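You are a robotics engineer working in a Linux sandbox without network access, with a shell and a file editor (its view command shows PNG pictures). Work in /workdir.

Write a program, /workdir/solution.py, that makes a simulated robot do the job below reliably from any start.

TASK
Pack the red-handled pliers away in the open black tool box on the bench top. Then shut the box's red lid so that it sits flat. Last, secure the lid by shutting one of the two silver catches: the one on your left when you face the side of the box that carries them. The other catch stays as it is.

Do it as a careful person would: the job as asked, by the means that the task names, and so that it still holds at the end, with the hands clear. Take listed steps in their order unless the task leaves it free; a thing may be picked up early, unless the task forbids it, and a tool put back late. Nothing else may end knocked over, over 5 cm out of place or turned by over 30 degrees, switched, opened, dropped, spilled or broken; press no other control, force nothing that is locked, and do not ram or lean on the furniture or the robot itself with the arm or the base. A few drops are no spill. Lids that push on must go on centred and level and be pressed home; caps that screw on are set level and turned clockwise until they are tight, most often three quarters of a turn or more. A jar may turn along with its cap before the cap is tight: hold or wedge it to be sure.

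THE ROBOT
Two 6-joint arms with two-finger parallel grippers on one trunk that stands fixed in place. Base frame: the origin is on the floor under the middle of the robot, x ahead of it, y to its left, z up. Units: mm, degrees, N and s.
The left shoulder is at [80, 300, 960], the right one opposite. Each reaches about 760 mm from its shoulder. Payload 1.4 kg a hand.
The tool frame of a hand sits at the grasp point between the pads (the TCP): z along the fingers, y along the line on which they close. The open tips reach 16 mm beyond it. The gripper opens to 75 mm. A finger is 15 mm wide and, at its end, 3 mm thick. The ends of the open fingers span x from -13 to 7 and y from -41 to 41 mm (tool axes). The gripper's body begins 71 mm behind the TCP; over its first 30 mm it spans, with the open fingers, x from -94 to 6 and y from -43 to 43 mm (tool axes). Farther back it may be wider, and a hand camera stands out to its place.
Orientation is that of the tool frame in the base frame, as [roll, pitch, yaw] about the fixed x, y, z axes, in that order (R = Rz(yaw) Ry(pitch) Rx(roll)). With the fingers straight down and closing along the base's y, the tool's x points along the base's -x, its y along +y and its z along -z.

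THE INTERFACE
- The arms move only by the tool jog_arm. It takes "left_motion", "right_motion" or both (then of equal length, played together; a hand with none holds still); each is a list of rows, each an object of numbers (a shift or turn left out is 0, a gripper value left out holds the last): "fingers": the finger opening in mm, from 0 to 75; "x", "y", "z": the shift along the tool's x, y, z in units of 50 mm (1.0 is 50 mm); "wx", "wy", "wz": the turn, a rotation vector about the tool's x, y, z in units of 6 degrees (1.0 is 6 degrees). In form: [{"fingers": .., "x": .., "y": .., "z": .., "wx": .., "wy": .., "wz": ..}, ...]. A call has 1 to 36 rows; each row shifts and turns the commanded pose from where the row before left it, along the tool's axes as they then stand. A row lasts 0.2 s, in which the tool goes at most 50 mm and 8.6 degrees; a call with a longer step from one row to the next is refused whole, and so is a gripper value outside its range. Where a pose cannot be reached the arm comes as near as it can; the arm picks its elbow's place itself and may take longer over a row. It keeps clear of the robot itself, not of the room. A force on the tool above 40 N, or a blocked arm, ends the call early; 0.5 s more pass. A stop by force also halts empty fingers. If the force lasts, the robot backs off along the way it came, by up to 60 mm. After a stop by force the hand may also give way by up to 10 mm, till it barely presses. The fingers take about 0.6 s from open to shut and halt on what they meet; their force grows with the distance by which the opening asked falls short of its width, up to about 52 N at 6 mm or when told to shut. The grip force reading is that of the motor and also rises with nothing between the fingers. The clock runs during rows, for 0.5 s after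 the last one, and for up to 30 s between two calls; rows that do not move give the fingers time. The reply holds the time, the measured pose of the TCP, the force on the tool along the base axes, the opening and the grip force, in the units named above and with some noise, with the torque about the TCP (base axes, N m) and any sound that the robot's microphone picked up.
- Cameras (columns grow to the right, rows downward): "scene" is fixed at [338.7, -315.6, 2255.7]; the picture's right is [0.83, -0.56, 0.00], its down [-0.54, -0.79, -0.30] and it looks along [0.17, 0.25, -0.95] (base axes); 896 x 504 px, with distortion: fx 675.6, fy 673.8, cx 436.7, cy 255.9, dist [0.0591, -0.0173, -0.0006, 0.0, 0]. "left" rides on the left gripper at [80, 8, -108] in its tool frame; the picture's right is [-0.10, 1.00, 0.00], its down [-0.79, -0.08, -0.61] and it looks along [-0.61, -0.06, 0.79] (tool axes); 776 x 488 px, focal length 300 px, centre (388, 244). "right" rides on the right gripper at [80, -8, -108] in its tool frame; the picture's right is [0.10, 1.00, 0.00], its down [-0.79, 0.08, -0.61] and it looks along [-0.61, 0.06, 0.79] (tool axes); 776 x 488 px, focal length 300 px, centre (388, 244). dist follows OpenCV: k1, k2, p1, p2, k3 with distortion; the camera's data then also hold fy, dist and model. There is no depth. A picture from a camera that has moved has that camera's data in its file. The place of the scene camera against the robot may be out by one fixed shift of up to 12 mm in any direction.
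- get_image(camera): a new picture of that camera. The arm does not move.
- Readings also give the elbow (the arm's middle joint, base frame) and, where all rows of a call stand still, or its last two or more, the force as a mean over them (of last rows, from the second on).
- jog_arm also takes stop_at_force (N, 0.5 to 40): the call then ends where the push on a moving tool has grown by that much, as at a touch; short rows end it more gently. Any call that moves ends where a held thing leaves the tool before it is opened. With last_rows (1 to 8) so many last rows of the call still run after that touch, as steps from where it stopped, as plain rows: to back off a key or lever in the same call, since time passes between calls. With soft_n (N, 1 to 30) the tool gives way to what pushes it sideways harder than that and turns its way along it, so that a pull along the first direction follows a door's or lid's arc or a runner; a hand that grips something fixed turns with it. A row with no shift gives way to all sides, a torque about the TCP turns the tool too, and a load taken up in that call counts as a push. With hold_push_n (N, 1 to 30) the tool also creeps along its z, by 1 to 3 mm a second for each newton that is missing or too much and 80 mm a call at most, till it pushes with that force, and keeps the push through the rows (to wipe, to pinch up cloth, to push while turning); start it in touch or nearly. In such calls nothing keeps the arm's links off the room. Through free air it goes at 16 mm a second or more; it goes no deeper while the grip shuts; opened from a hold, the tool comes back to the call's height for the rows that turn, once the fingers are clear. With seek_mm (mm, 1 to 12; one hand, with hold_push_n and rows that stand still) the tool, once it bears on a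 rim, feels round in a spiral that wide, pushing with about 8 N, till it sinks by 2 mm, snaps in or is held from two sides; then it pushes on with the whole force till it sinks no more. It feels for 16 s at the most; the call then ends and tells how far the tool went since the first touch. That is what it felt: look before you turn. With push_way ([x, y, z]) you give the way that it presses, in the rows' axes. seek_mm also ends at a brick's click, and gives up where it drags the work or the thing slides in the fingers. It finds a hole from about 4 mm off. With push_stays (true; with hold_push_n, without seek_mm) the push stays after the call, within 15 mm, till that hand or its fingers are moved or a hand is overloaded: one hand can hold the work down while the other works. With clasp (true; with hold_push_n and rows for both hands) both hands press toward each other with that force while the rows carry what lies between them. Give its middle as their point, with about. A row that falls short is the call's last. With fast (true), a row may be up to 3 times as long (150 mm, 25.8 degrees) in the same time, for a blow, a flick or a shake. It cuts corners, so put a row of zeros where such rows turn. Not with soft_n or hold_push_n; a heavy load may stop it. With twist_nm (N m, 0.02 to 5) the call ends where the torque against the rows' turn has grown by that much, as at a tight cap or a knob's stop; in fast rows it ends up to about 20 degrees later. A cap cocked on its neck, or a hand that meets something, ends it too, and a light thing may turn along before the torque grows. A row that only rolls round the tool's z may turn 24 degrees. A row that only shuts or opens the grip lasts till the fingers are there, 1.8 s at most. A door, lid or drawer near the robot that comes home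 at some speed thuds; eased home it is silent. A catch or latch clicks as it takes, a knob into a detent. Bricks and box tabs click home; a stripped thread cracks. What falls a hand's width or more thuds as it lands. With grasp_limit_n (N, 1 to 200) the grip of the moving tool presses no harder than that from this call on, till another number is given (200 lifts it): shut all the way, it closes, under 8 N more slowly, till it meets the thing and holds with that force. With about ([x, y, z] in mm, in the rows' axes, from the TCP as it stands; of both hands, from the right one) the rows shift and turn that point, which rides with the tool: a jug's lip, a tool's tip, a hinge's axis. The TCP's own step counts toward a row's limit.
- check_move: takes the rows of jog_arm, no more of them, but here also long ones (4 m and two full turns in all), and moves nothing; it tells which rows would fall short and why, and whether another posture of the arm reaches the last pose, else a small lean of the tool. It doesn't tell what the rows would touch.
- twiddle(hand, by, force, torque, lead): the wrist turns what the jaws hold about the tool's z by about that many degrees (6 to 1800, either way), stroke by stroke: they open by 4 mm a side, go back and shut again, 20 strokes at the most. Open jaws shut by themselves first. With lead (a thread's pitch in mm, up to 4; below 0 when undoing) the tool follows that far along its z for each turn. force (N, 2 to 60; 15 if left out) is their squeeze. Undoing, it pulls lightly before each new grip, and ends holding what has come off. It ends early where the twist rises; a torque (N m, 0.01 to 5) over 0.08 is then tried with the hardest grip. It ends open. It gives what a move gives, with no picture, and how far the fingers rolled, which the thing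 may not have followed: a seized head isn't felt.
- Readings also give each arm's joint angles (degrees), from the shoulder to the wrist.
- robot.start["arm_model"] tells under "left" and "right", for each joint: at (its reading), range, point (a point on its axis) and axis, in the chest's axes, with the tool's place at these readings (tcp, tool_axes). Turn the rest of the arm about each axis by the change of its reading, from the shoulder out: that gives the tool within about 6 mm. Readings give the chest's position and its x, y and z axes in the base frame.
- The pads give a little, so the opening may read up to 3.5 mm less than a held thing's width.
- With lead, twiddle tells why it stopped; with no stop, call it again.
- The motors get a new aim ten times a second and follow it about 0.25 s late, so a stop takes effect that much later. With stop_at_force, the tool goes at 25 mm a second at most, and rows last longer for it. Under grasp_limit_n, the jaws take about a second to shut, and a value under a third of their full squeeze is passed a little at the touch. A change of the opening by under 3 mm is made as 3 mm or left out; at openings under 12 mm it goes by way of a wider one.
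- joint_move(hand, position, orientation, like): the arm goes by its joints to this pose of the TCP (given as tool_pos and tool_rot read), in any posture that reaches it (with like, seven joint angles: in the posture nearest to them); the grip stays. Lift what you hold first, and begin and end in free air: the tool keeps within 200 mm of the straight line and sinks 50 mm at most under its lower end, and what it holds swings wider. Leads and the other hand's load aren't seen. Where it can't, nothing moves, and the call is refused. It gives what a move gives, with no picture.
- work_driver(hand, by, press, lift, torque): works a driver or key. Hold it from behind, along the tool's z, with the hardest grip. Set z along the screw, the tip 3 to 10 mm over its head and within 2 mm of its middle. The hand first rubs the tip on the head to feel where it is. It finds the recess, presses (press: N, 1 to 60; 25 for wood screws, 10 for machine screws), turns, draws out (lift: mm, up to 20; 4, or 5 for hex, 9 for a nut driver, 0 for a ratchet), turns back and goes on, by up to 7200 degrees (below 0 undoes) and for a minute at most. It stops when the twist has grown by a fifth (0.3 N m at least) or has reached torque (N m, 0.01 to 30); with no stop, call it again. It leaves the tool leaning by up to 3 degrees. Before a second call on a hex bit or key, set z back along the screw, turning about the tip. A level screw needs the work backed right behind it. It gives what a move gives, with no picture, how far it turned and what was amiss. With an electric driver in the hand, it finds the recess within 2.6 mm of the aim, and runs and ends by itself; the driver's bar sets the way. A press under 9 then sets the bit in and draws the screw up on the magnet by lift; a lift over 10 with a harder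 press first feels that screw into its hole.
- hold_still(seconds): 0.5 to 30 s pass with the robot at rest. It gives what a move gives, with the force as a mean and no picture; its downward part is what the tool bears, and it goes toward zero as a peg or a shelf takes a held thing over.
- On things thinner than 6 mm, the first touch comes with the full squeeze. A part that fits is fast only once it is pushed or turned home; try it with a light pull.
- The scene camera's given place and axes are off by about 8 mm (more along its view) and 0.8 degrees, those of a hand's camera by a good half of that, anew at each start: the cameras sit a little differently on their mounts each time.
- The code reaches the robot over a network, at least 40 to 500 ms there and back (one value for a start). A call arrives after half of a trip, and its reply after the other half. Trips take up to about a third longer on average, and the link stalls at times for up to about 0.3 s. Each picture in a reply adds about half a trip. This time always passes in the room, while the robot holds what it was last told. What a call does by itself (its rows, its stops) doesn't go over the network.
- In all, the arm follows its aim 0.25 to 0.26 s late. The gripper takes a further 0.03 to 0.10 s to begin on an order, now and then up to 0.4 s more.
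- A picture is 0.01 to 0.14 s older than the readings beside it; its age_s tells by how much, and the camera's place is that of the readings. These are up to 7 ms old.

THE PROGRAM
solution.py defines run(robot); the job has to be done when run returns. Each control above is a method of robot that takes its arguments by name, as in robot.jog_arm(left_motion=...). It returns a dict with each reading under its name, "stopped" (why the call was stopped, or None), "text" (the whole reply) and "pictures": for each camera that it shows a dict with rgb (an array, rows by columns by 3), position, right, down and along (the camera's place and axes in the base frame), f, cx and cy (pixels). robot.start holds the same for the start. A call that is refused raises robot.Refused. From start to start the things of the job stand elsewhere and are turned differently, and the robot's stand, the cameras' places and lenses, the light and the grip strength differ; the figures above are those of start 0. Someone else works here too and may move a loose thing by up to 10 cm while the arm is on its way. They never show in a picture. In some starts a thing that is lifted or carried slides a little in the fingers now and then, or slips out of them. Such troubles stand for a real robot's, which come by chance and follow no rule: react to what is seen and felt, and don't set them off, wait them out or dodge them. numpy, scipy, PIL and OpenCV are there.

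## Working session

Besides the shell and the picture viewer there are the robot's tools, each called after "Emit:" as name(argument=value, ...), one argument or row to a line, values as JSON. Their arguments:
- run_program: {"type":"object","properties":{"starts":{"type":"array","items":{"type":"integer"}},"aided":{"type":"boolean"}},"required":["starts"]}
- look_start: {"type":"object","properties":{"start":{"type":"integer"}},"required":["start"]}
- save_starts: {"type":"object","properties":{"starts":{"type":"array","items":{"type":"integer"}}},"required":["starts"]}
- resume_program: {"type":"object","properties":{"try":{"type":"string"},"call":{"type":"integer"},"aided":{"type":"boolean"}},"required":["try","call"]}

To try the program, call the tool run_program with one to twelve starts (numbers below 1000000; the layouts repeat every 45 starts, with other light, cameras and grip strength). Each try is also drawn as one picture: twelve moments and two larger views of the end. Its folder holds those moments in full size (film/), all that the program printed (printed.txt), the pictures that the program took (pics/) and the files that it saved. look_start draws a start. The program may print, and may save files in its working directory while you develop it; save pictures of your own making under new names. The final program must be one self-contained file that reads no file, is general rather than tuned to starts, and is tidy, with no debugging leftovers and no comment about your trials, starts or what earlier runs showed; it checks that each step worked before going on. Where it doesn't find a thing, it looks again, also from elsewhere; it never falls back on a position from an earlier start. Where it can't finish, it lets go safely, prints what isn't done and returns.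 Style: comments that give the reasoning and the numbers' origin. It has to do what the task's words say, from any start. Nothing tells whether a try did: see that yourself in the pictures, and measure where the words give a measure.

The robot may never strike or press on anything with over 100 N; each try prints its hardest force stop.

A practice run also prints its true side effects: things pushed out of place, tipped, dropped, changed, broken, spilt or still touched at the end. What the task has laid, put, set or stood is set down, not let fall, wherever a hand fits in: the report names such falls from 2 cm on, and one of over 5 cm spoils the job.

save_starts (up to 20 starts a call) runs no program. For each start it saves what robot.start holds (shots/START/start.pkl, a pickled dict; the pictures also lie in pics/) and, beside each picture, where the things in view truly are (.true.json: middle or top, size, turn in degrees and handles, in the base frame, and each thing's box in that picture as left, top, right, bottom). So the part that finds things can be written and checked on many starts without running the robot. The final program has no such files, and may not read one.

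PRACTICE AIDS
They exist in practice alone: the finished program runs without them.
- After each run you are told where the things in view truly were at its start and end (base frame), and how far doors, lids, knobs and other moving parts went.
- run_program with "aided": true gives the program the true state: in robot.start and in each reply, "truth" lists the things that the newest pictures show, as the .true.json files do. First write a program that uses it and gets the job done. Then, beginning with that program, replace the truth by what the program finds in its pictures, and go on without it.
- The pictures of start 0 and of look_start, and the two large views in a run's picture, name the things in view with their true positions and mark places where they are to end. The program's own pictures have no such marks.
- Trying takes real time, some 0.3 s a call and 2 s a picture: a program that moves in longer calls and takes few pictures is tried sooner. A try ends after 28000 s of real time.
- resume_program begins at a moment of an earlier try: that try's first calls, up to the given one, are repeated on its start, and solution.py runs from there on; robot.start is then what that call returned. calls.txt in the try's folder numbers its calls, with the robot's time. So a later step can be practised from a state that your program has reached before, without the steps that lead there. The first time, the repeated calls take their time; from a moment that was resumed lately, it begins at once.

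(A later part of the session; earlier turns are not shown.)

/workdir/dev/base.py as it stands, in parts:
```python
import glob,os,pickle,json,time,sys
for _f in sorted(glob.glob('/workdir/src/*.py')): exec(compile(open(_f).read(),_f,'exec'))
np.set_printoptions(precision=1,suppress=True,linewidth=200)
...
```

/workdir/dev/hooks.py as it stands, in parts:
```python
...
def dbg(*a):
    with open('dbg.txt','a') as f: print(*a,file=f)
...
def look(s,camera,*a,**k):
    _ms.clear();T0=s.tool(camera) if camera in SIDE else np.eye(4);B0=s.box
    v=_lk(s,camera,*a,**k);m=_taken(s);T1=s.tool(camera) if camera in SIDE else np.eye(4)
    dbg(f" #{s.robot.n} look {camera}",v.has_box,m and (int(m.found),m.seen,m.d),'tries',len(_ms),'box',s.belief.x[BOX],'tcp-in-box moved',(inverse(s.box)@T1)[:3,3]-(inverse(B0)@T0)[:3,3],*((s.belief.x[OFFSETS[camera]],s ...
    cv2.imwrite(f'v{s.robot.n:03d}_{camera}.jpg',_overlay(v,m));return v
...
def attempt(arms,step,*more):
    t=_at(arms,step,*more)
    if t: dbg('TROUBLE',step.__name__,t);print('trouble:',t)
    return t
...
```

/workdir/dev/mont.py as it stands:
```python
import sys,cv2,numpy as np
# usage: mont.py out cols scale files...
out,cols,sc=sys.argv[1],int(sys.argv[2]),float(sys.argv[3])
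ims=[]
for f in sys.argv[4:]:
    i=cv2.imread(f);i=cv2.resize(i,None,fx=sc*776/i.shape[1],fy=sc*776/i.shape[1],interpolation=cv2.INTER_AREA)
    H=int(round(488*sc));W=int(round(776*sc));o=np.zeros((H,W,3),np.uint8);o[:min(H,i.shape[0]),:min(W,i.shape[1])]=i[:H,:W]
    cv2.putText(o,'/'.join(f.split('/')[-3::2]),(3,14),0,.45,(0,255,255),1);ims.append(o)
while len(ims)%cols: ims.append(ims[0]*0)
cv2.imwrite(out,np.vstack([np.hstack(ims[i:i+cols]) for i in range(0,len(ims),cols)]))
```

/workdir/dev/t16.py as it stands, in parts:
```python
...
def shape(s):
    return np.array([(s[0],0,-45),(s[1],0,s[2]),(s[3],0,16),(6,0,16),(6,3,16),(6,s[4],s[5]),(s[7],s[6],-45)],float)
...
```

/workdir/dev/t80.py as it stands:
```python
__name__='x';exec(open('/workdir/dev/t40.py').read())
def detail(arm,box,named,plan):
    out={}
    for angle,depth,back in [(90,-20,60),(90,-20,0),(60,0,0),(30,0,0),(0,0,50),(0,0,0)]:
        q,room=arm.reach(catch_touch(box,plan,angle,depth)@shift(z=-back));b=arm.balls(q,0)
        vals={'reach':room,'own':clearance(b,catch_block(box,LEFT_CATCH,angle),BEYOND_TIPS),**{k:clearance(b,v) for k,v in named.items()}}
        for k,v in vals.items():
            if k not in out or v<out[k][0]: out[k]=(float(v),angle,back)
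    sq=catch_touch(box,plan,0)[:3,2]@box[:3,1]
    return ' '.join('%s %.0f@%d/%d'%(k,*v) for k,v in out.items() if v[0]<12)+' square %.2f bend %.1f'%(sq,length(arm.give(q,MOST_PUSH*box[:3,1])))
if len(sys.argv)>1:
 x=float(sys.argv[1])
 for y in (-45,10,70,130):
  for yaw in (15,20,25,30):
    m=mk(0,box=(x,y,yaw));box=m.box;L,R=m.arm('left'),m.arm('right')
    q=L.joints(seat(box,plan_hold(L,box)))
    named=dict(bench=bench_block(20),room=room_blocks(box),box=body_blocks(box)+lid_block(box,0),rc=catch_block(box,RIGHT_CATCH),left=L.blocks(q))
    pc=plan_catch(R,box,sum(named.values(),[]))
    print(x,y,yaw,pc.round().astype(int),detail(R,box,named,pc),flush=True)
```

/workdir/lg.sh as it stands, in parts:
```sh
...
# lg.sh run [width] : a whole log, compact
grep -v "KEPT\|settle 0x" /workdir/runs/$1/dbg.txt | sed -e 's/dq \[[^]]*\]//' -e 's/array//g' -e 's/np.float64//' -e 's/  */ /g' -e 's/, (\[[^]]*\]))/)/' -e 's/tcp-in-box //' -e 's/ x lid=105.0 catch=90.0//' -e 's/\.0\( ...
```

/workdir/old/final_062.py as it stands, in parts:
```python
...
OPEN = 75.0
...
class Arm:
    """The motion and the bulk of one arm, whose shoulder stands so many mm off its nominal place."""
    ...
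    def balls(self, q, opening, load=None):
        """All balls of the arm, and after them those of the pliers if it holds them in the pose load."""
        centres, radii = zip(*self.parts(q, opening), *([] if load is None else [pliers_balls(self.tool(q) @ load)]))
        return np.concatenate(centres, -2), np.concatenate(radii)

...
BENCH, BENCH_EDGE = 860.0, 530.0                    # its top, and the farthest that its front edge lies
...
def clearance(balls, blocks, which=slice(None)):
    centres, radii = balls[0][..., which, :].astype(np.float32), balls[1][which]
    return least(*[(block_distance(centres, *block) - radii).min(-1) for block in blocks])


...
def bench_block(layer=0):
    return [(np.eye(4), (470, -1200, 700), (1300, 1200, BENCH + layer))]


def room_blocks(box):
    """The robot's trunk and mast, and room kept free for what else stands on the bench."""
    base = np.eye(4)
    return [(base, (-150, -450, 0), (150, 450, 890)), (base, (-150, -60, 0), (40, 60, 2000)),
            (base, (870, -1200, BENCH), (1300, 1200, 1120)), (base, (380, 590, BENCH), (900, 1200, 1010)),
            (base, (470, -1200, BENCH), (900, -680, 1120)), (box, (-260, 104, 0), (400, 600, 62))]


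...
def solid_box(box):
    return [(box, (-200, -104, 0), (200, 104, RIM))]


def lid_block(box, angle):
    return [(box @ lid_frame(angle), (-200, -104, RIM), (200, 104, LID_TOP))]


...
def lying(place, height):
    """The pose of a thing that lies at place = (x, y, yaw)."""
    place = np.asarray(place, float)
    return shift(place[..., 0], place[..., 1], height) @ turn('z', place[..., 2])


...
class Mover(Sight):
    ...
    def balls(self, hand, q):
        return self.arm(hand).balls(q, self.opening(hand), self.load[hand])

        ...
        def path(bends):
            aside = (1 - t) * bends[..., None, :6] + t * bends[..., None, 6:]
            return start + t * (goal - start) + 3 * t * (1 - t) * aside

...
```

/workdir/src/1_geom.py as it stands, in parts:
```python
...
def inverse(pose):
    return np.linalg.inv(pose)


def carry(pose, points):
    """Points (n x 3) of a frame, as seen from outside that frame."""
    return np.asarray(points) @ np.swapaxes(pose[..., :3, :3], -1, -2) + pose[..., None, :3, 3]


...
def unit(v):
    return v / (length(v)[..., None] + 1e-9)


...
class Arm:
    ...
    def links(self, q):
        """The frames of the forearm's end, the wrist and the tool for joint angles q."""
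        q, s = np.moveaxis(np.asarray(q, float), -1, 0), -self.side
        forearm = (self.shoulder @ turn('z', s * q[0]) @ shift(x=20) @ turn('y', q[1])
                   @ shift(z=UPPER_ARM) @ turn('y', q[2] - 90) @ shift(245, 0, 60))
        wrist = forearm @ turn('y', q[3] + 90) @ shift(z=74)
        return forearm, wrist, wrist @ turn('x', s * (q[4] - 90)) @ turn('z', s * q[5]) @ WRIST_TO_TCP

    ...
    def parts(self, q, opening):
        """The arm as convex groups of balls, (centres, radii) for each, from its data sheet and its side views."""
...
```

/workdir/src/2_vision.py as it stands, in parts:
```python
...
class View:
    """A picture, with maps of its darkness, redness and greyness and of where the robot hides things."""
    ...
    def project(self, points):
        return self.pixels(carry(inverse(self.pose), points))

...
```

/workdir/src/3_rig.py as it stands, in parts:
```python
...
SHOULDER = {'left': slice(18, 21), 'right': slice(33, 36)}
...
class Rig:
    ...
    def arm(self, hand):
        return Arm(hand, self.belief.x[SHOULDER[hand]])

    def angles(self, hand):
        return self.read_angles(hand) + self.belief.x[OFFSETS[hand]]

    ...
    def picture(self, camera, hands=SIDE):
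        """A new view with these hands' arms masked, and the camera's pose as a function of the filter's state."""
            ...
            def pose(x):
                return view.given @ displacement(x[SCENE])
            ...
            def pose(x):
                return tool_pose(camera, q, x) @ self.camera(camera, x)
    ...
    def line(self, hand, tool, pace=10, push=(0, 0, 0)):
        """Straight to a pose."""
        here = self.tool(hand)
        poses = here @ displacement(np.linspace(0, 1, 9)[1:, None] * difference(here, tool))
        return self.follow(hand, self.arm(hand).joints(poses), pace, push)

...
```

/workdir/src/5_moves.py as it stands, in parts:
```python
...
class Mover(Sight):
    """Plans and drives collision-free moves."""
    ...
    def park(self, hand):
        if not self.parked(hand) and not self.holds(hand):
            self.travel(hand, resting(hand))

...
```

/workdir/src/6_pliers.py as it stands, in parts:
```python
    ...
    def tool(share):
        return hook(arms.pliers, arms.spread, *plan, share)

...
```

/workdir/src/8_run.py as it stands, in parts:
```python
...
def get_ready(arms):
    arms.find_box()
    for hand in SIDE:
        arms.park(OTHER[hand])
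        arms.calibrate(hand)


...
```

```bash
cd /workdir && python3 dev/mont.py pics/m.png 2 1.0 runs/063_start76/film/07_184s.png runs/063_start76/film/09_299s.png runs/063_start76/v088_snap_scene.jpg runs/062_start31/pics/100_scene.png; grep -n "" runs/063_start121/dbg.txt | sed -n '/== shut_catch/,$p' | grep -v "KEPT\|settle 0x" | sed -e 's/array//g' -e 's/np.float64//' -e 's/  */ /g' | cut -c1-200 | head -90
```

```text
267:== shut_catch #203
268:== hold_box #203
269: #204 grip left (50.0,) {} -> 50.3 0.0
270: #205 t=526 l to [ 533.5 178.5 1057. ] err [-0.6 -1.5 1. ] dq [ 0.3 -0.6 0.7 -0.8 0.4 -0.1] F [-1.5, -0.5, 0.2] w 50.3 
271: #206 look left True (52, 72, ([-0.2, -0. , -0.5, 0. , -0.1, -0.1, 0. ])) tries 1 box [713. 132.3 32.7] tcp-in-box moved [0.1 0.5 0.7] [ 0.1 0.3 -0.1 -0.8 1.6 -3. ] [ 0. -5.3 1.6]
272: #207 t=529 l to [ 554.6 160.5 1035.1] err [ 0.4 -0.7 1.2] dq [ 0.1 -0.3 0.5 -0.9 0.1 -0. ] F [-5.3, 1.6, -2.2] w 50.3 
274: #208 t=532 l to [ 560.6 155.5 1028.8] err [ 1. -2.6 0.1] dq [ 0.2 -0.1 0.5 -1.1 -0.1 0.2] F [-3.1, 1.5, 3.0] w 50.3 ('push', [1.0, -2.0, -4.0])
275: #209 truth pliers@[610, 68, 872]/-11.0/1 x lid=-0.0 catch=90.0 ol box@[704, 126, 921]/31.0/0
276:== raise_catch #209 [15. 69.9 90.2 31.5 89.9]
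277: #210 grip right (0,) {} -> 0.0 46.0
278: #211 t=538 r to [ 657. -107.1 935.4] err [-0.3 0.4 2.3] dq [ 0. -0.3 0.2 -0.2 0. 0.1] F [-5.3, -0.6, 0.8] w 0.0 
279: #212 look right False (27, 99, ([-0.1, 0.2, -0. , -0.4, 0.1, -1. , 0. ])) tries 1 box [713. 132.3 32.7] tcp-in-box moved [0. 0. 0.] [ 0.6 -0. -0.2 -2.5 1. 1.8] [-4. 2.6 1.9]
280: #213 t=542 r to [695. -65.4 914.8] err [-0. -0.9 2. ] dq [-0.1 -0.4 0.4 -0.1 0.1 0.2] F [-7.9, -1.4, 0.8] w 0.0 
281: #214 t=546 r to [684.7 -48.4 995.7] err [ 4. -4.2 4.6] dq [-0.3 -0.5 0.2 -0.2 1. -0.1] F [-7.1, -1.3, 1.2] w 0.0 
282: #215 t=547 r to [692.2 -60.2 994.7] err [ 0.8 4.1 -18.9] dq [ 0.4 3. -3.7 4.5 0.2 0. ] F [4.1, 1.2, -2.4] w 0.0 
283: #216 truth x lid=-0.0 catch=9.5 ol box@[704, 126, 921]/31.0/0
284:== press_catch #216 [15. 69.9 90.2 31.5 89.9]
285: #217 t=550 r to [ 693.9 -62.8 1011.5] err [ 1.3 1.4 -9.8] dq [ 0.1 1.2 -0.6 0.4 0.3 0.6] F [4.6, 0.4, -1.9] w 0.0 
286: #218 t=552 r to [ 686.9 -51.9 1012.4] err [-1.5 2.3 -5.5] dq [ 0.2 0.1 0.8 -0.5 -0.2 0.1] F [-12.6, -2.8, -1.4] w 0.0 ('push', [-1.0, 1.0, 0.0])
287: #219 t=554 r to [ 694.1 -63.1 1015.9] err [-1.3 0.5 1.9] dq [ 0. -0.6 0.9 -0.5 -0.3 -0.2] F [-1.3, 1.4, 1.0] w 0.0 
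288: #220 t=557 r to [ 687.1 -52.2 1016.8] err [-1.2 -0.2 10.5] dq [ 0. -1.4 1.2 -1. 0.2 0. ] F [-17.1, -4.3, 1.2] w 0.0 ('push', [-1.0, 1.0, 0.0])
289: #221 t=559 r to [ 693.7 -62.4 1004. ] err [ 2. 1.1 -6.4] dq [ 0.1 3.3 -5.4 2.8 0.2 0.6] F [3.5, 0.9, -1.4] w 0.0 
290: #222 t=562 r to [ 686.7 -51.5 1004.9] err [-2. 1.8 -1.9] dq [ 0.2 -0.7 1.9 -1.4 0. 0.4] F [-12.0, -2.7, 0.1] w 0.0 ('push', [-1.0, 1.0, 0.0])
291: #223 t=564 r to [ 693.9 -62.8 1011.5] err [ 0.8 0.3 -20.5] dq [-0. 2.6 -2. 2. -0.2 -0. ] F [4.7, 1.9, -2.3] w 0.0 
292: #224 t=567 r to [ 686.9 -51.9 1012.4] err [ -1.6 2.6 -15.1] dq [ 0.2 0.5 1.6 -0.6 -0.1 -0. ] F [-9.2, -2.0, -1.6] w 0.0 ('push', [-1.0, 1.0, 0.0])
293: #225 t=569 r to [685.3 -49.3 997.4] err [-1.4 2.5 5.3] dq [ 0.2 -0.4 0.1 -0.6 -0.1 0.2] F [4.7, -4.8, 0.9] w 0.0 ('push', [-3.0, 4.0, 0.0])
294: #226 ['left', 'right'] STOP/TEXT stopped in row 4 (left hand): the held thing left the tool; the commanded pose is now the measured one []
295: #226 squeeze ('left', 12, ([-110.7, 87. , 161.3])) ('right', 10, ([-104.2, -128.4, 139.1]))
296: #227 truth x lid=-0.0 catch=3.6 ol box@[704, 126, 921]/31.0/0
297:TROUBLE g the catch did not click home
298: #228 t=572 r to [687.4 -46.3 999.6] err [ 0.1 -0.9 0.3] dq [-0.1 0.2 -0.4 0.3 -0.2 -0. ] F [-2.7, 0.3, -0.7] w 0.0 
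299: #229 t=574 r to [ 664.7 -90.8 1001. ] err [-2.3 2.4 -4. ] dq [ 0.1 1.2 -1.6 0.6 -1.6 -0.1] F [7.6, 0.1, -1.0] w 0.0 
300: #230 t=576 l to [ 562.9 153.8 1030.9] err [-0. 0. -0.1] dq [ 0. 0. 0. -0. 0. 0.] F [0.2, 1.6, 0.0] w 49.6 
301: #231 t=579 l to [ 532.4 178.8 1061.6] err [ 0.3 -3.6 -5. ] dq [ 0.5 0.6 -0.2 0.2 0.4 0. ] F [3.9, -1.4, 0.8] w 49.6 
302: #232 fix_aim right True
303: #233 t=584 r to [ 270. -340. 1010.] err [-1.6 1.6 0.1] dq [ 0.3 -0.5 0.4 0. 0. 0.5] F [1.8, 0.3, 0.6] w 0.0 
304: #234 fix_aim left True
305: #235 t=589 l to [ 270. 340. 1010.] err [ 0.4 -1.8 0.5] dq [ 0.4 0.1 -0.2 0.2 -0. 0.5] F [2.6, -1.4, 1.8] w 49.6 
306: #236 look scene True (95, 170, ([-0.2, -0.1, -0.1, 0.1, -0.1, -0.9, 0. ])) tries 1 box [712. 130.2 30.8] tcp-in-box moved [ -6.9 -21.4 0. ]
307:== shut_catch #236
308:== hold_box #236
309: #237 grip left (50.0,) {} -> 49.6 0.0
310: #238 t=596 l to [ 534.5 182.1 1057. ] err [-0.6 -0.1 0. ] dq [ 0.1 -0.3 0.3 -0.2 0.4 -0.1] F [-4.9, -1.5, -1.5] w 49.6 
311: #239 look left True (56, 69, ([-0.1, -0.9, -0.2, 0.1, 0.1, 0.1, 0. ])) tries 1 box [712.3 130. 30.8] tcp-in-box moved [ 0. 2.9 -0. ] [ 0. 0.3 -0.1 -0.8 1.6 -3.1] [-1.2 -3.8 1.7]
312: #240 t=598 l to [ 555. 163.5 1035.1] err [-1. 1. 1.1] dq [-0.1 -0.2 -0.2 0.5 0.1 -0.2] F [-5.5, 0.2, -1.9] w 49.6 
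314: #241 t=600 l to [ 560.8 158.3 1028.9] err [-0.4 -0.7 0.6] dq [ 0.2 -0.2 0.1 -0. 0.3 0.2] F [-5.3, 1.4, 2.4] w 49.6 ('push', [1.0, -2.0, -4.0])
315: #242 truth x lid=-0.0 catch=3.6 ol box@[704, 125, 921]/31.0/0
316:== raise_catch #242 [19.1 70.7 90.1 35.8 92.8]
317: #243 grip right (0,) {} -> 0.0 45.7
318: #244 t=607 r to [ 651.7 -110.9 934.5] err [ 0.1 -1.2 2.4] dq [-0.1 -0.4 0.2 0. 0.1 0. ] F [-7.1, -0.9, 0.2] w 0.0 
319: #245 look right False (28, 99, ([-0.1, 0.3, 0.1, 0.4, 0.1, 0.2, 0. ])) tries 1 box [712.3 130. 30.8] tcp-in-box moved [0. 0. 0.] [ 0.6 -0. -0.2 -2.5 1. 1.8] [-4.1 2.6 1.9]
320: #246 t=610 r to [688.2 -67.6 914.6] err [ 1.6 -0.7 1.4] dq [-0. 0.1 -0.3 -0.1 0.2 0.2] F [-11.2, -1.7, 1.1] w 0.0 
321: #247 t=614 r to [678.7 -50.1 995.1] err [ 2. -2. 4.9] dq [-0.2 -0.2 -0.7 0.8 0.3 -0.4] F [-2.5, -1.2, 0.7] w 0.0 
322: #248 t=616 r to [685.8 -62.1 994.2] err [0.2 1. 7. ] dq [ 0.1 -0.6 -0.2 0.3 0.3 -0.3] F [4.5, 1.3, 0.8] w 0.0 
323: #249 truth x lid=-0.0 catch=3.6 ol box@[704, 125, 921]/31.0/0
324:== press_catch #249 [19.1 70.7 90.1 35.8 92.8]
325: #250 t=618 r to [ 687.4 -64.8 1011. ] err [ 2.3 1.3 -18. ] dq [ 0.1 4.1 -5.5 3.8 0.1 -0.2] F [3.8, 1.4, -2.9] w 0.0 
326: #251 t=621 r to [ 680.8 -53.7 1011.9] err [-1.2 0.4 -2.9] dq [ 0. -0.4 1.5 -1.2 -0. 0.1] F [-7.8, -2.9, -0.9] w 0.0 ('push', [-1.0, 1.0, 0.0])
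327: #252 t=623 r to [ 687.5 -64.9 1013.3] err [ 1.8 0.9 -18.8] dq [ 0.1 2.9 -2.7 2.3 0. 0.1] F [7.2, 1.6, -2.2] w 0.0 
328: #253 t=626 r to [ 680.9 -53.8 1014.2] err [ -0.1 1.3 -10.3] dq [ 0.1 0.5 0.6 0.4 0. -0. ] F [-14.2, -1.9, -1.0] w 0.0 ('push', [-1.0, 1.0, 0.0])
329: #254 t=628 r to [ 687.8 -65.3 1019.7] err [-1.8 2.4 -7.4] dq [ 0.2 3.1 -5.6 4.1 -0.7 -0.5] F [-1.4, 0.7, 0.3] w 0.0 
330: #255 t=630 r to [ 681.1 -54.2 1020.6] err [-1. -0.1 2.3] dq [-0. -0.3 0.4 -0.4 -0.2 0.3] F [-15.5, -2.4, 1.0] w 0.0 ('push', [-1.0, 1.0, 0.0])
331: #256 t=632 r to [ 687.4 -64.8 1010.9] err [-0.4 1. -8.4] dq [ 0.1 1.6 -2. 1.6 -0.4 -0.1] F [8.3, 0.8, -1.0] w 0.0 
332: #257 t=635 r to [ 680.8 -53.7 1011.8] err [ -1.5 0.8 -13.1] dq [ 0.1 -0.3 2.9 -1.1 0.1 -0. ] F [-10.0, -2.6, -0.8] w 0.0 ('push', [-1.0, 1.0, 0.0])
333: #258 t=637 r to [679.3 -52.9 998.8] err [-1.6 1.6 3.9] dq [ 0.1 -0.5 0.3 -0.2 -0.1 -0.4] F [-3.9, -4.4, 0.5] w 0.0 ('push', [-3.0, 4.0, 0.0])
334: #259 squeeze ('left', 12, ([-112.8, 86.7, 159. ])) ('right', 10, ([-109.8, -128.5, 142.9]))
335: #260 squeeze ('left', 18, ([-112.6, 86.7, 159.5])) ('right', 16, ([-108.3, -128.4, 143.1]))
336: #261 ['left', 'right'] STOP/TEXT stopped in row 7 (right hand): the arm was blocked; the commanded pose is now the measured one ['heard: click']
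337: #261 squeeze ('left', 30, ([-113. , 88.1, 160.6])) ('right', 29, ([ -99.2, -126. , 138.7]))
338: #262 truth x lid=-0.0 catch=-0.0 ol box@[704, 125, 921]/31.0/0
339: #263 truth x lid=-0.0 catch=-0.0 ol box@[704, 125, 921]/31.0/0
340: #264 t=648 r to [684.5 -43.4 998.4] err [-4. -4.1 2.7] dq [-0.5 -0.2 0.2 -0.5 -2. 0.3] F [4.8, -0.9, -0.5] w 0.0 
341: #265 t=651 r to [662.5 -88.3 997.4] err [-10.7 2.9 0.1] dq [ 0.1 1. -1.5 -0.7 -4.3 0.9] F [7.0, 1.9, -1.2] w 0.0 
342: #266 t=652 l to [ 560.9 154.2 1030.7] err [ 0. -0.1 0. ] dq [ 0. 0. 0. -0. 0. 0.] F [-0.8, 2.3, 0.8] w 49.6 
343: #267 t=655 l to [ 532.1 180.5 1062. ] err [ 1.1 -5.5 -7.4] dq [ 0.7 0.8 0.3 -0.6 0.1 0.5] F [4.4, -0.2, 1.5] w 49.6 
344: #268 fix_aim right True
345: #269 t=661 r to [ 270. -340. 1010.] err [-1.6 -0.6 -1. ] dq [-0.4 -0.1 0.3 0.1 -0.4 -0.4] F [2.7, 0.7, 1.1] w 0.0 
346: #270 fix_aim left True
347: #271 t=666 l to [ 270. 340. 1010.] err [-1. 0.3 -1.4] dq [-0.2 -0. 0.3 -0.1 -0.2 -0.3] F [3.4, 1.1, 2.2] w 49.6 
```

View /workdir/pics/m.png

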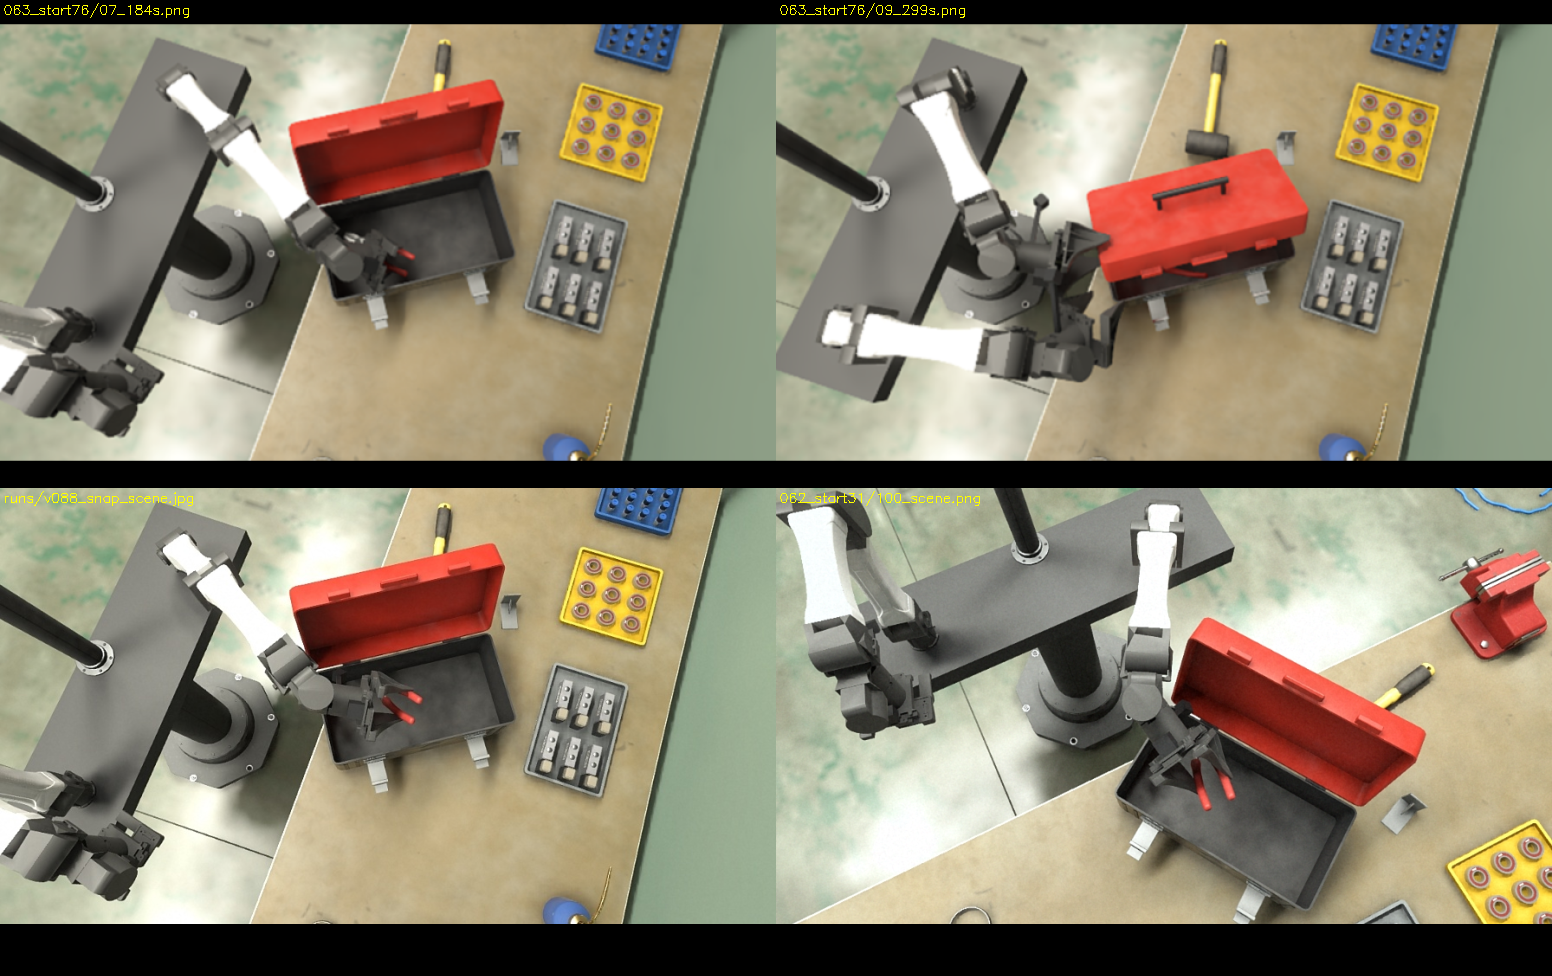

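```bash
cd /workdir && ls dev | tr '\n' ' '; sed -n 1,30p dev/t82.py; ls runs/063_start76/pics | tr '\n' ' '; cat runs/063_start76/pics/*scene.json | head -c 600
```

```text
C.pkl V.pkl base.py coll.py dog.py e1.py e2.py e3.py explib.py fake.py fit.pkl hooks.py k0.py kin.py mont.py sim.py sub.py t1.py t10.py t11.py t12.py t13.py t14.py t15.py t16.py t17.py t18.py t19.py t2.py t20.py t21.py t22.py t23.py t24.py t25.py t26.py t27.py t28.py t29.py t3.py t30.py t31.py t32.py t33.py t34.py t35.py t36.py t37.py t38.py t4.py t40.py t41.py t42.py t43.py t44.py t45.py t46.py t47.py t48.py t49.py t5.py t50.py t51.py t52.py t53.py t54.py t6.py t60.py t61.py t62.py t63.py t7.py t70.py t71.py t72.py t73.py t74.py t75.py t76.py t77.py t78.py t79.py t8.py t80.py t81.py t82.py t9.py vis.py viz.py x1.py x10.py x11.py x12.py x13.py x14.py x15.py x2.py x20.py x3.py x4.py x5.py x6.py x60.py x61.py x7.py x70.py x71.py x8.py x9.py import sys;args=sys.argv[1:];sys.argv=sys.argv[:1]
exec(open('/workdir/dev/t80.py').read())
new=plan_catch;s_=open('/workdir/old/src_059/7_lid.py').read();exec(s_[s_.index('def plan_catch'):s_.index('def raise_catch')]);old=plan_catch
for n in args:
    m=mk(int(n)) if ',' not in n else mk(0,box=eval(n));box=m.box;L,R=m.arm('left'),m.arm('right')
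    q=L.joints(seat(box,plan_hold(L,box)))
    named=dict(bench=bench_block(20),room=room_blocks(box),box=body_blocks(box)+lid_block(box,0),rc=catch_block(box,RIGHT_CATCH),left=L.blocks(q))
    out=[]
    for f in (old,new):
        pc=f(R,box,sum(named.values(),[]));out.append(str(pc.round().astype(int))+' '+detail(R,box,named,pc))
    print(n,m.belief.x[BOX].astype(int),' | '.join(out),flush=True)
000_left.json 000_left.png 000_right.json 000_right.png 000_scene.json 000_scene.png 001_scene.json 001_scene.png 005_scene.json 005_scene.png 010_left.json 010_left.png 012_left.json 012_left.png 015_left.json 015_left.png 021_right.json 021_right.png 023_right.json 023_right.png 026_right.json 026_right.png 029_scene.json 029_scene.png 032_right.json 032_right.png 042_scene.json 042_scene.png 044_right.json 044_right.png 049_right.json 049_right.png 061_scene.json 061_scene.png 066_right.json 066_right.png 067_left.json 067_left.png 069_scene.json 069_scene.png 071_left.json 071_left.png 072_scene.json 072_scene.png 084_scene.json 084_scene.png 086_left.json 086_left.png 087_left.json 087_left.png 089_scene.json 089_scene.png 109_left.json 109_left.png 110_scene.json 110_scene.png 114_scene.json 114_scene.png 119_right.json 119_right.png 121_scene.json 121_scene.png 123_right.json 123_right.png 125_right.json 125_right.png 128_right.json 128_right.png 130_right.json 130_right.png 132_left.json 132_left.png 133_left.json 133_left.png 137_left.json 137_left.png 141_scene.json 141_scene.png 165_scene.json 165_scene.png 167_left.json 167_left.png 168_left.json 168_left.png 172_left.json 172_left.png 175_scene.json 175_scene.png 178_right.json 178_right.png 182_scene.json 182_scene.png 188_scene.json 188_scene.png 189_scene.json 189_scene.png {"position": [708.2, -150.1, 2044.0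], "right": [0.9438, 0.3304, 0.0], "down": [0.323, -0.9229, -0.2096], "along": [-0.0692, 0.1978, -0.9778], "f": 594.1, "cx": 436.7, "cy": 255.9, "fy": 592.6, "dist": [0.0591, -0.0173, -0.0006, 0.0, 0], "model": "radial", "age_s": 0.074}{"position": [708.2, -150.1, 2044.0], "right": [0.9438, 0.3304, 0.0], "down": [0.323, -0.9229, -0.2096], "along": [-0.0692, 0.1978, -0.9778], "f": 594.1, "cx": 436.7, "cy": 255.9, "fy": 592.6, "dist": [0.0591, -0.0173, -0.0006, 0.0, 0], "model": "radial", "age_s": 0.064}{"position": [708.2, -150.1, 2044.0], "right": [0.9438, 0.
```

```bash
cd /workdir && cat build.sh; echo ---; cat dev/t80.py; echo ---; cat dev/x71.py; echo ---; cat dev/x60.py; echo ---; cat dev/sim.py; echo ---; cat dev/sub.py
```

```text
#!/bin/bash
# ./build.sh -> final solution.py ; ./build.sh dev [script] [state.pkl] -> with dev hooks
cd /workdir
cat src/*.py > solution.py
if [ "$1" = dev ]; then cat dev/hooks.py $2 >> solution.py; fi
if [ -n "$3" ]; then echo "_STATE='$(base64 -w0 $3)'" >> solution.py; fi
python3 -m py_compile solution.py && rm -rf __pycache__ && wc -l solution.py
---
__name__='x';exec(open('/workdir/dev/t40.py').read())
def detail(arm,box,named,plan):
    out={}
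    for angle,depth,back in [(90,-20,60),(90,-20,0),(60,0,0),(30,0,0),(0,0,50),(0,0,0)]:
        q,room=arm.reach(catch_touch(box,plan,angle,depth)@shift(z=-back));b=arm.balls(q,0)
        vals={'reach':room,'own':clearance(b,catch_block(box,LEFT_CATCH,angle),BEYOND_TIPS),**{k:clearance(b,v) for k,v in named.items()}}
        for k,v in vals.items():
            if k not in out or v<out[k][0]: out[k]=(float(v),angle,back)
    sq=catch_touch(box,plan,0)[:3,2]@box[:3,1]
    return ' '.join('%s %.0f@%d/%d'%(k,*v) for k,v in out.items() if v[0]<12)+' square %.2f bend %.1f'%(sq,length(arm.give(q,MOST_PUSH*box[:3,1])))
if len(sys.argv)>1:
 x=float(sys.argv[1])
 for y in (-45,10,70,130):
  for yaw in (15,20,25,30):
    m=mk(0,box=(x,y,yaw));box=m.box;L,R=m.arm('left'),m.arm('right')
    q=L.joints(seat(box,plan_hold(L,box)))
    named=dict(bench=bench_block(20),room=room_blocks(box),box=body_blocks(box)+lid_block(box,0),rc=catch_block(box,RIGHT_CATCH),left=L.blocks(q))
    pc=plan_catch(R,box,sum(named.values(),[]))
    print(x,y,yaw,pc.round().astype(int),detail(R,box,named,pc),flush=True)
---
def run(robot):
    arms,_=resume(Mover,robot);arms.reading=robot.start
    snap(arms,'left','scene')
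    landing=plan_landing(arms,'left',box_floor(arms))[0];descent=plan_descent(arms,'left',landing[0])
    path=arms.route('left',descent[0],arms.obstacles('left'))
    for a in range(1,21,4):
        arms.follow('left',path[a:a+4],25);snap(arms,'left')
        T=arms.tool('left');dbg('   gravity in tool',-T[2,:3],'tool',T[:3,3])
        if not arms.holds('left'): break
---
def run(robot):
    arms,_=resume(Mover,robot);arms.reading=robot.start
    for h in SIDE: arms.lose_aim(h)
    for _ in range(3):
        if not attempt(arms,pack_pliers): break
        attempt(arms,stand_clear);attempt(arms,Mover.survey)
    snap(arms,'scene')
---
# kinematic dry run of solution.py: rows move an ideal arm; pictures are the start's
import sys,os,pickle,json,time,numpy as np
os.makedirs('/tmp/dry',exist_ok=True);os.chdir('/tmp/dry');open('dbg.txt','w')
exec(open('/workdir/solution.py').read())
class Dry:
    Refused=RuntimeError
    def __init__(s,n):
        s.start=pickle.load(open(f'/workdir/shots/{n}/start.pkl','rb'));s.start['truth']=json.load(open(f'/workdir/shots/{n}/pics/000_scene.true.json'))['things'];s.r=dict(s.start,stopped=None,text='');s.n=0
    def T(s,h):
        T=shift(*s.r[h+'_tool_pos']);T[:3,:3]=Rotation.from_euler('xyz',s.r[h+'_tool_rot'],degrees=True).as_matrix();return T
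    def jog_arm(s,**k):
        s.n+=1;assert s.n<3000
        for h in SIDE:
            T=s.T(h);rows=k.get(h+'_motion',[]);assert len(rows)<=36
            for r in rows:
                d=np.array([r.get(a,0) for a in('x','y','z','wx','wy','wz')])*(50,50,50,6,6,6);assert length(d[:3])<=50 and length(d[3:])<=8.6,d
                T=T@displacement(d);s.r[h+'_width']=r.get('fingers',s.r[h+'_width'])
            s.r[h+'_tool_pos']=T[:3,3].tolist();s.r[h+'_tool_rot']=Rotation.from_matrix(T[:3,:3]).as_euler('xyz',degrees=True).tolist();s.r['clock']+=.2*len(rows)
        return dict(s.r)
    def joint_move(s,**k): return dict(s.r)
    def hold_still(s,**k): return dict(s.r)
    def check_move(s,**k): return dict(s.r)
    def get_image(s,camera):
        s.n+=1;assert s.n<3000;p=dict(s.start['pictures'][camera])
        if camera in SIDE:
            T0=shift(*s.start[camera+'_tool_pos']);T0[:3,:3]=Rotation.from_euler('xyz',s.start[camera+'_tool_rot'],degrees=True).as_matrix()
            C=s.T(camera)@inverse(T0)@given_pose(p);p.update(position=C[:3,3],right=C[:3,0],down=C[:3,1],along=C[:3,2],rgb=0*p['rgb']+100)
        return dict(pictures={camera:p},stopped=None,text='')
Mover.calibrate=lambda s,h:None
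def _g(s,h,o,f=200):
    s.jog({h:[{"fingers":float(o)}]})
    import inspect
    names=[fr.function for fr in inspect.stack()[:5]]
    if o==0 and 'take_lid' in names: s.jog({h:[{'fingers':55.}]});return 55
    if o==0:
        fr=inspect.stack()[1];L=fr.frame.f_locals
        if fr.function=='pick_up': o=pliers_width(L['plan'][0])
        if fr.function=='hand_over': o=pliers_width(L['taking'][0,3])
        if o: s.jog({h:[{"fingers":float(o)}]})
    return o
def _fp(s,view,inside=False):
    if not s.pliers_known:
        t=[t for t in s.robot.start['truth'] if t['name']=='pliers'][0];s.belief.x[PLIERS]=(*t['centre'][:2],t['yaw'])
    s.pliers_known=True;return True
Mover.find_pliers=_fp
_pc=press_catch
def press_catch(a,p): _pc(a,p);a.clicked=True
def _fl(s,c): return True
Mover.grip=_g
_f0=Rig.follow
Rig.follow=lambda s,h,p,pace=30,push=None,**k:_f0(s,h,p,pace,(0,0,0),**k)
PLIERS_WEIGHT=0*PLIERS_WEIGHT
Rig.settle=lambda s,*a,**k:None
Mover.fit_lid=lambda s,c:True
see_load=lambda *a:True
for n in sys.argv[1:]:
    t=time.time();run(Dry(int(n)));print(n,'dry ok',round(time.time()-t,1))
import hashlib
print('log hash',hashlib.md5(open('dbg.txt','rb').read()).hexdigest())
---
def sub(p,a,b,n=1):
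    p='/workdir/'+p;s=open(p).read();assert s.count(a)==n,(p,a,s.count(a));open(p,'w').write(s.replace(a,b))
def swap(p,start,end,new):
    p='/workdir/'+p;s=open(p).read();a=s.index(start);b=s.index(end,a+1) if end else len(s);open(p,'w').write(s[:a]+new+s[b:])
```

```bash
cd /workdir && cat > dev/x90.py <<'E'
def run(robot):
    arms=Mover(robot);get_ready(arms);out=[]
    for k,q in enumerate([(55,-5,75,-20,110,0),(60,10,55,-25,70,0)]):
        arms.park('right')
        if attempt(arms,Mover.travel,'left',arms.arm('left').tool(np.array(q,float))): continue
        F=arms.arm('left').links(arms.angles('left'))[0];dbg('forearm',F[:3,3])
        v=arms.picture('scene',[]);out.append((v.rgb.astype(np.uint8),v.pose,v.focal,v.centre,v.distortion,arms.angles('left'),arms.belief.x.copy()))
        for e in [(-30,-260,0),(-30,-200,180),(-30,-200,-170),(120,-230,0),(-170,-220,0),(-60,-60,-260)]:
            if attempt(arms,Mover.face,'right',*carry(F,[(-30,0,0),e])): continue
            arms.look('right');v=arms.picture('right',[]);dbg('eye',carry(inverse(F),v.pose[None,:3,3]))
            out.append((v.rgb.astype(np.uint8),v.pose,v.focal,v.centre,v.distortion,arms.angles('left'),arms.belief.x.copy()))
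    _pk.dump(out,open('views.pkl','wb'))
E
./build.sh dev dev/x90.py && timeout 300 python3 dev/sim.py 7; grep -E "forearm|eye|TROUB" /tmp/dry/dbg.txt
```

```text
2009 solution.py
7 dry ok 9.2
log hash d11931207f2eed0712c5c52ecf4904c6
forearm [ 179.3  128.7 1363.2]
eye [[ 135.2 -251.   -86.4]]
eye [[ 167.  -256.9   22.3]]
eye [[   3.  -141.2 -240.4]]
eye [[ 146.5 -243.5  -40.8]]
eye [[ 111.2 -248.   -79.7]]
eye [[  -0.1  -93.3 -252.4]]
forearm [ 191.7   70.6 1377.4]
eye [[ 123.5 -295.9  -59.1]]
eye [[ 160.4 -294.3    1. ]]
eye [[ -30.9 -124.2 -226. ]]
eye [[ 147.3 -288.7  -31.4]]
eye [[ 125.2 -283.8  -86.6]]
eye [[ -45.9  -59.1 -252. ]]
```

```bash
cd /workdir && python3 - <<'E'
import sys;sys.path.insert(0,'dev');from sub import *
sub('dev/x90.py',"[(55,-5,75,-20,110,0),(60,10,55,-25,70,0)]","[(50,15,100,-20,140,0),(62,22,95,-10,120,0)]")
E
./build.sh dev dev/x90.py && timeout 300 python3 dev/sim.py 7; grep -E "forearm|eye|TROUB" /tmp/dry/dbg.txt; python3 - <<'E'
exec(open('/workdir/old/final_062.py').read())
box=lying((702,121,33),BENCH);L=Arm('left')
for q in [(50,15,100,-20,140,0),(62,22,95,-10,120,0)]:
    q=np.array(q,float);print(L.tool(q)[:3,3],clearance(L.balls(q,OPEN),room_blocks(box)+solid_box(box)+lid_block(box,105)+bench_block(20)))
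E
```

```text
2009 solution.py
7 dry ok 8.4
log hash ba0248a63d0cd61ce66a276b175dc182
forearm [ 276.3   40.8 1165.2]
eye [[ -11.6 -269.3   54.8]]
eye [[ -19.4 -234.   186.5]]
eye [[  -4.1 -236.3   12.5]]
eye [[ 127.3 -242.8   56.1]]
eye [[ -33.2 -249.1  101.2]]
eye [[  94.6 -254.    53. ]]
forearm [ 231.1  -23.8 1146.1]
eye [[   3.9 -238.4  108.6]]
eye [[   6.1 -238.1  131.3]]
eye [[  20.9 -226.4  124.9]]
eye [[  83.6 -213.   109.7]]
eye [[ -29.5 -243.   101.1]]
eye [[  33.6 -226.1  125. ]]
[ 486.76237093  -10.40696629 1106.24275593] 84.24958038330078
[ 396.34999331 -155.46830501 1041.18896109] 95.34585571289062
```

Emit:
run_program(
  starts=[76],
  aided=true,
)

```text
start 76: the program ran to its end; ended at 127 s after 68 calls; force stops 0; side effects: none; picture: runs/064_start76/film.png
truly, at the start (base frame, mm): pliers middle [588.0, -278.0, 868.0], turned 142.0 degrees; tool box top [702.0, 121.0, 863.0], turned 33.0 degrees; tool box lid middle [607.0, 269.0, 1078.0], turned to 105.0 degrees (shut 0.0, open 105.0); tool box left catch middle [685.0, -60.0, 939.0], turned to 90.0 degrees (shut 0.0, open 90.0); oily hose clamp middle [680.0, -426.0, 866.0], turned 0.0 degrees; rubber mallet middle [650.0, 500.0, 889.0], turned -80.0 degrees; oily hose clamp middle [680.0, -556.0, 866.0], turned 0.0 degrees; tool box middle [702.0, 121.0, 921.0], turned 33.0 degrees
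truly, at the end (base frame, mm): pliers middle [588.0, -278.0, 868.0], turned 142.0 degrees; tool box top [702.0, 121.0, 863.0], turned 33.0 degrees; tool box lid middle [607.0, 269.0, 1078.0], turned to 105.0 degrees (shut 0.0, open 105.0); tool box left catch middle [685.0, -60.0, 939.0], turned to 90.0 degrees (shut 0.0, open 90.0); oily hose clamp middle [680.0, -426.0, 866.0], turned 0.0 degrees; tool box middle [702.0, 121.0, 921.0], turned 33.0 degrees
truly, parts that move: tool box lid turns from 0 (shut) to 105 (open) degrees: 105 at the start, 105 to 105 on the way, 105 at the end; tool box left catch turns from 0 (shut) to 90 (open) degrees: 90 at the start, 90 to 90 on the way, 90 at the end; tool box right catch turns from 0 (shut) to 90 (open) degrees: 90 at the start, 90 to 90 on the way, 90 at the end
```

```bash
cd /workdir && cat > dev/t90.py <<'E'
import sys,glob,pickle
exec(''.join(open(f).read() for f in sorted(glob.glob('/workdir/src/*.py'))))
V=pickle.load(open('/workdir/runs/064_start76/views.pkl','rb'));ims=[]
for n in map(int,sys.argv[1:]):
    rgb,pose,f,c,dist,q,x=V[n];v=View.__new__(View);v.pose,v.focal,v.centre,v.distortion=pose,f,c,dist
    arm=Arm('left',x[SHOULDER['left']]);F=arm.links(q)[0];S=3 if f[0]>400 else 1.9
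    im=cv2.resize((255*(rgb[...,::-1]/255.)**.6).astype(np.uint8),None,fx=S,fy=S,interpolation=cv2.INTER_CUBIC)
    mask=np.zeros(im.shape[:2],np.uint8);rng=np.random.default_rng(0);sp=unit(rng.normal(size=(300,3)))
    for cs,rs in arm.parts(q,75)[3:4]+arm.parts(q,75)[5:]:
        for cc,r in zip(cs,rs): cv2.fillConvexPoly(mask,cv2.convexHull((v.project(cc+r*sp)*S).astype(np.int32)),1)
    cv2.drawContours(im,cv2.findContours(mask,cv2.RETR_LIST,cv2.CHAIN_APPROX_NONE)[0],-1,(0,255,0),1)
    o=(v.project(carry(F,[(0,0,0),(50,0,0),(0,50,0),(0,0,50)]))*S).astype(int)
    for k,col in zip((1,2,3),((0,0,255),(0,255,255),(255,0,0))): cv2.line(im,tuple(o[0].tolist()),tuple(o[k].tolist()),col,1)
    m=(v.project(carry(F,[(-40,0,0)]))*S).astype(int)[0];im=cv2.copyMakeBorder(im,400,400,400,400,0)[m[1]+150:m[1]+650,m[0]+150:m[0]+650].copy()
    cv2.putText(im,str(n)+str(carry(inverse(F),pose[None,:3,3])[0].round()),(3,14),0,.5,(0,255,255),1);ims.append(im)
while len(ims)%3: ims.append(0*ims[0])
cv2.imwrite('/workdir/pics/m.png',np.vstack([np.hstack(ims[i:i+3]) for i in range(0,len(ims),3)]))
E
python3 dev/t90.py 0 1 2 3 4 7
```

```text
(no output)
```

View /workdir/pics/m.png

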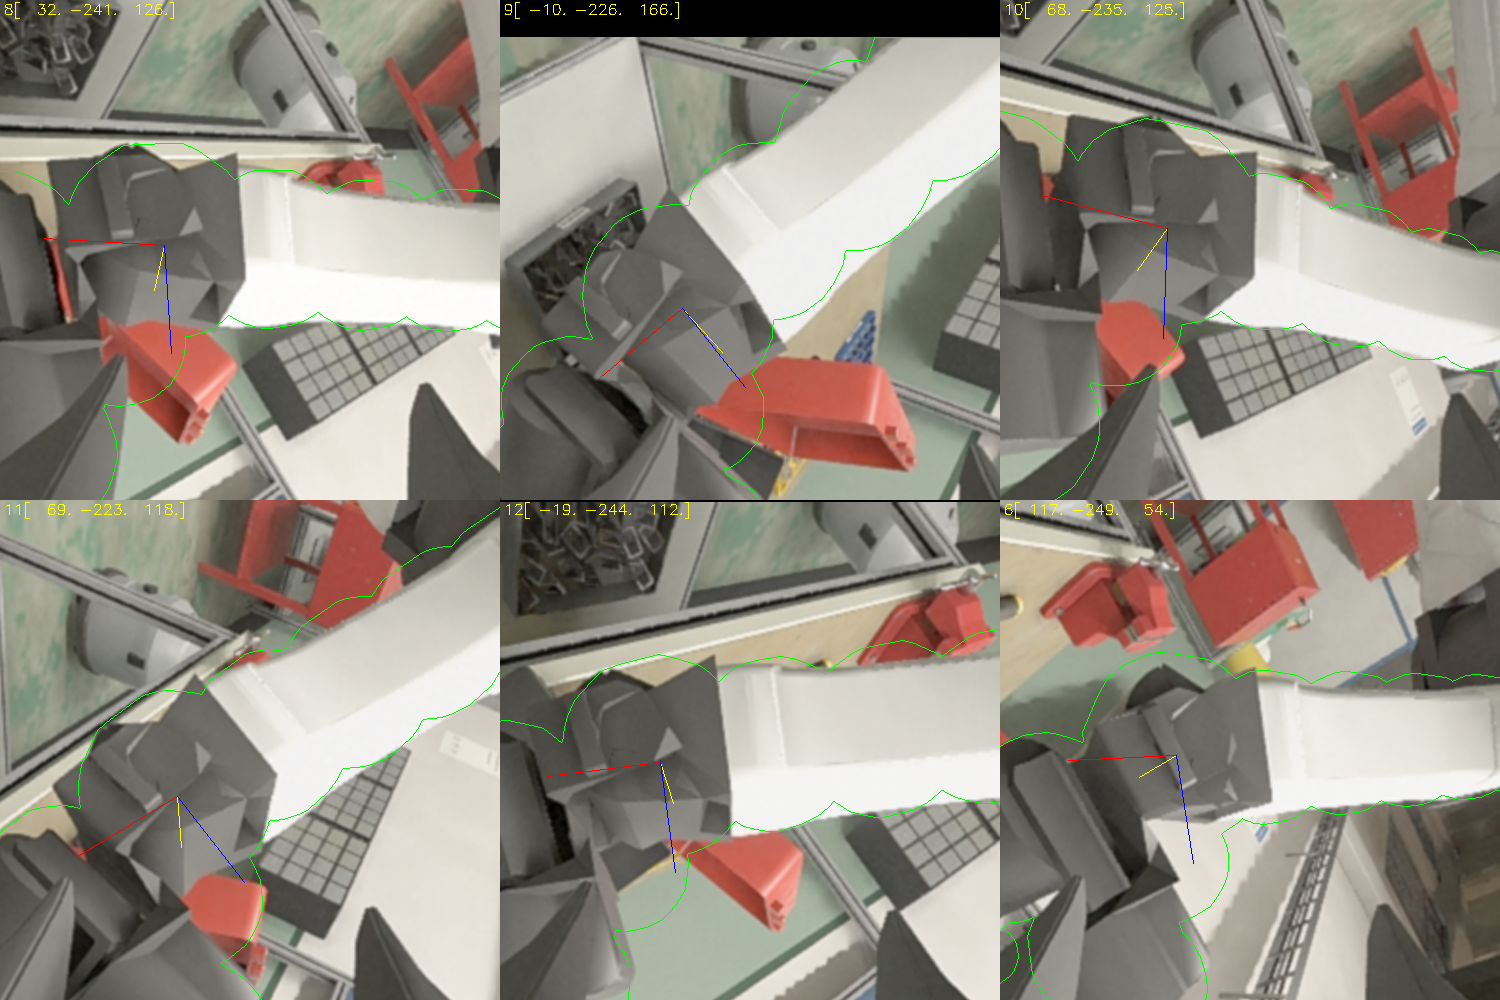

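```bash
cd /workdir && ./build.sh && cmp solution.py old/final_062.py && echo restored; cat dev/t40.py; python3 dev/t90.py 8 9 10 11 12 6
```

```text
1857 solution.py
restored
# offline policy test: nudges -> grasp -> lay
exec(open('/workdir/dev/base.py').read())
def mk(n,box=None,pl=None):
    m=Mover(Fake(n));th=things(n)
    m.belief.x[BOX]=truebox(th) if box is None else box;m.belief.x[PLIERS]=truepliers(th) if pl is None else pl;m.box_known=True
    for h in SIDE:
        T=resting(h);m.reading[h+'_tool_pos']=T[:3,3];m.reading[h+'_tool_rot']=Rotation.from_matrix(T[:3,:3]).as_euler('xyz',degrees=True)
    for t in th:
        if 'clamp' in t['name'] and 'centre' in t: m.clutter|=length(CELLS[...,:2]-t['centre'][:2])<44
    return m
def policy(m):
    out=[];cost=rate_lays(m)
    for it in range(8):
        room,merit=rate_grasps(m,m.pliers,m.spread,cost)
        sw=plan_swing(m,cost,merit.max()) if room.max()<ENOUGH_ROOM else None
        if not sw: break
        a=swung(m.pliers,sw[0],1);m.belief.x[PLIERS]=(*a[:2,3],np.degrees(np.arctan2(a[1,0],a[0,0])))
        out.append(f'[{room.max():.0f}] sw{sw[0].astype(int).tolist()}{sw[1].astype(int).tolist()}')
    g=GRASPS[merit.argmax()];out.append(f'grasp{g.astype(int).tolist()} r={room[merit.argmax()]:.0f}')
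    m.load['right']=inverse(grasp(*g[:3]));t=time.time();r=plan_lay(m,'right',m.load['right'],box_floor(m))[1];t1=time.time()
    out.append(f'R={r:.0f}')
    if r<ENOUGH_ROOM:
        l,giver,face,taking=plan_handover(m,m.load['right']);out.append(f'L={l:.0f} f{face} at{giver[:3,3].astype(int).tolist()} ({t1-t:.1f},{time.time()-t1:.1f}s)')
    return ' '.join(out)
if __name__=='__main__':
  for n in map(int,sys.argv[1:]):
    m=mk(n);print(n,m.belief.x[BOX].astype(int),m.belief.x[PLIERS].astype(int),policy(m),flush=True)
```

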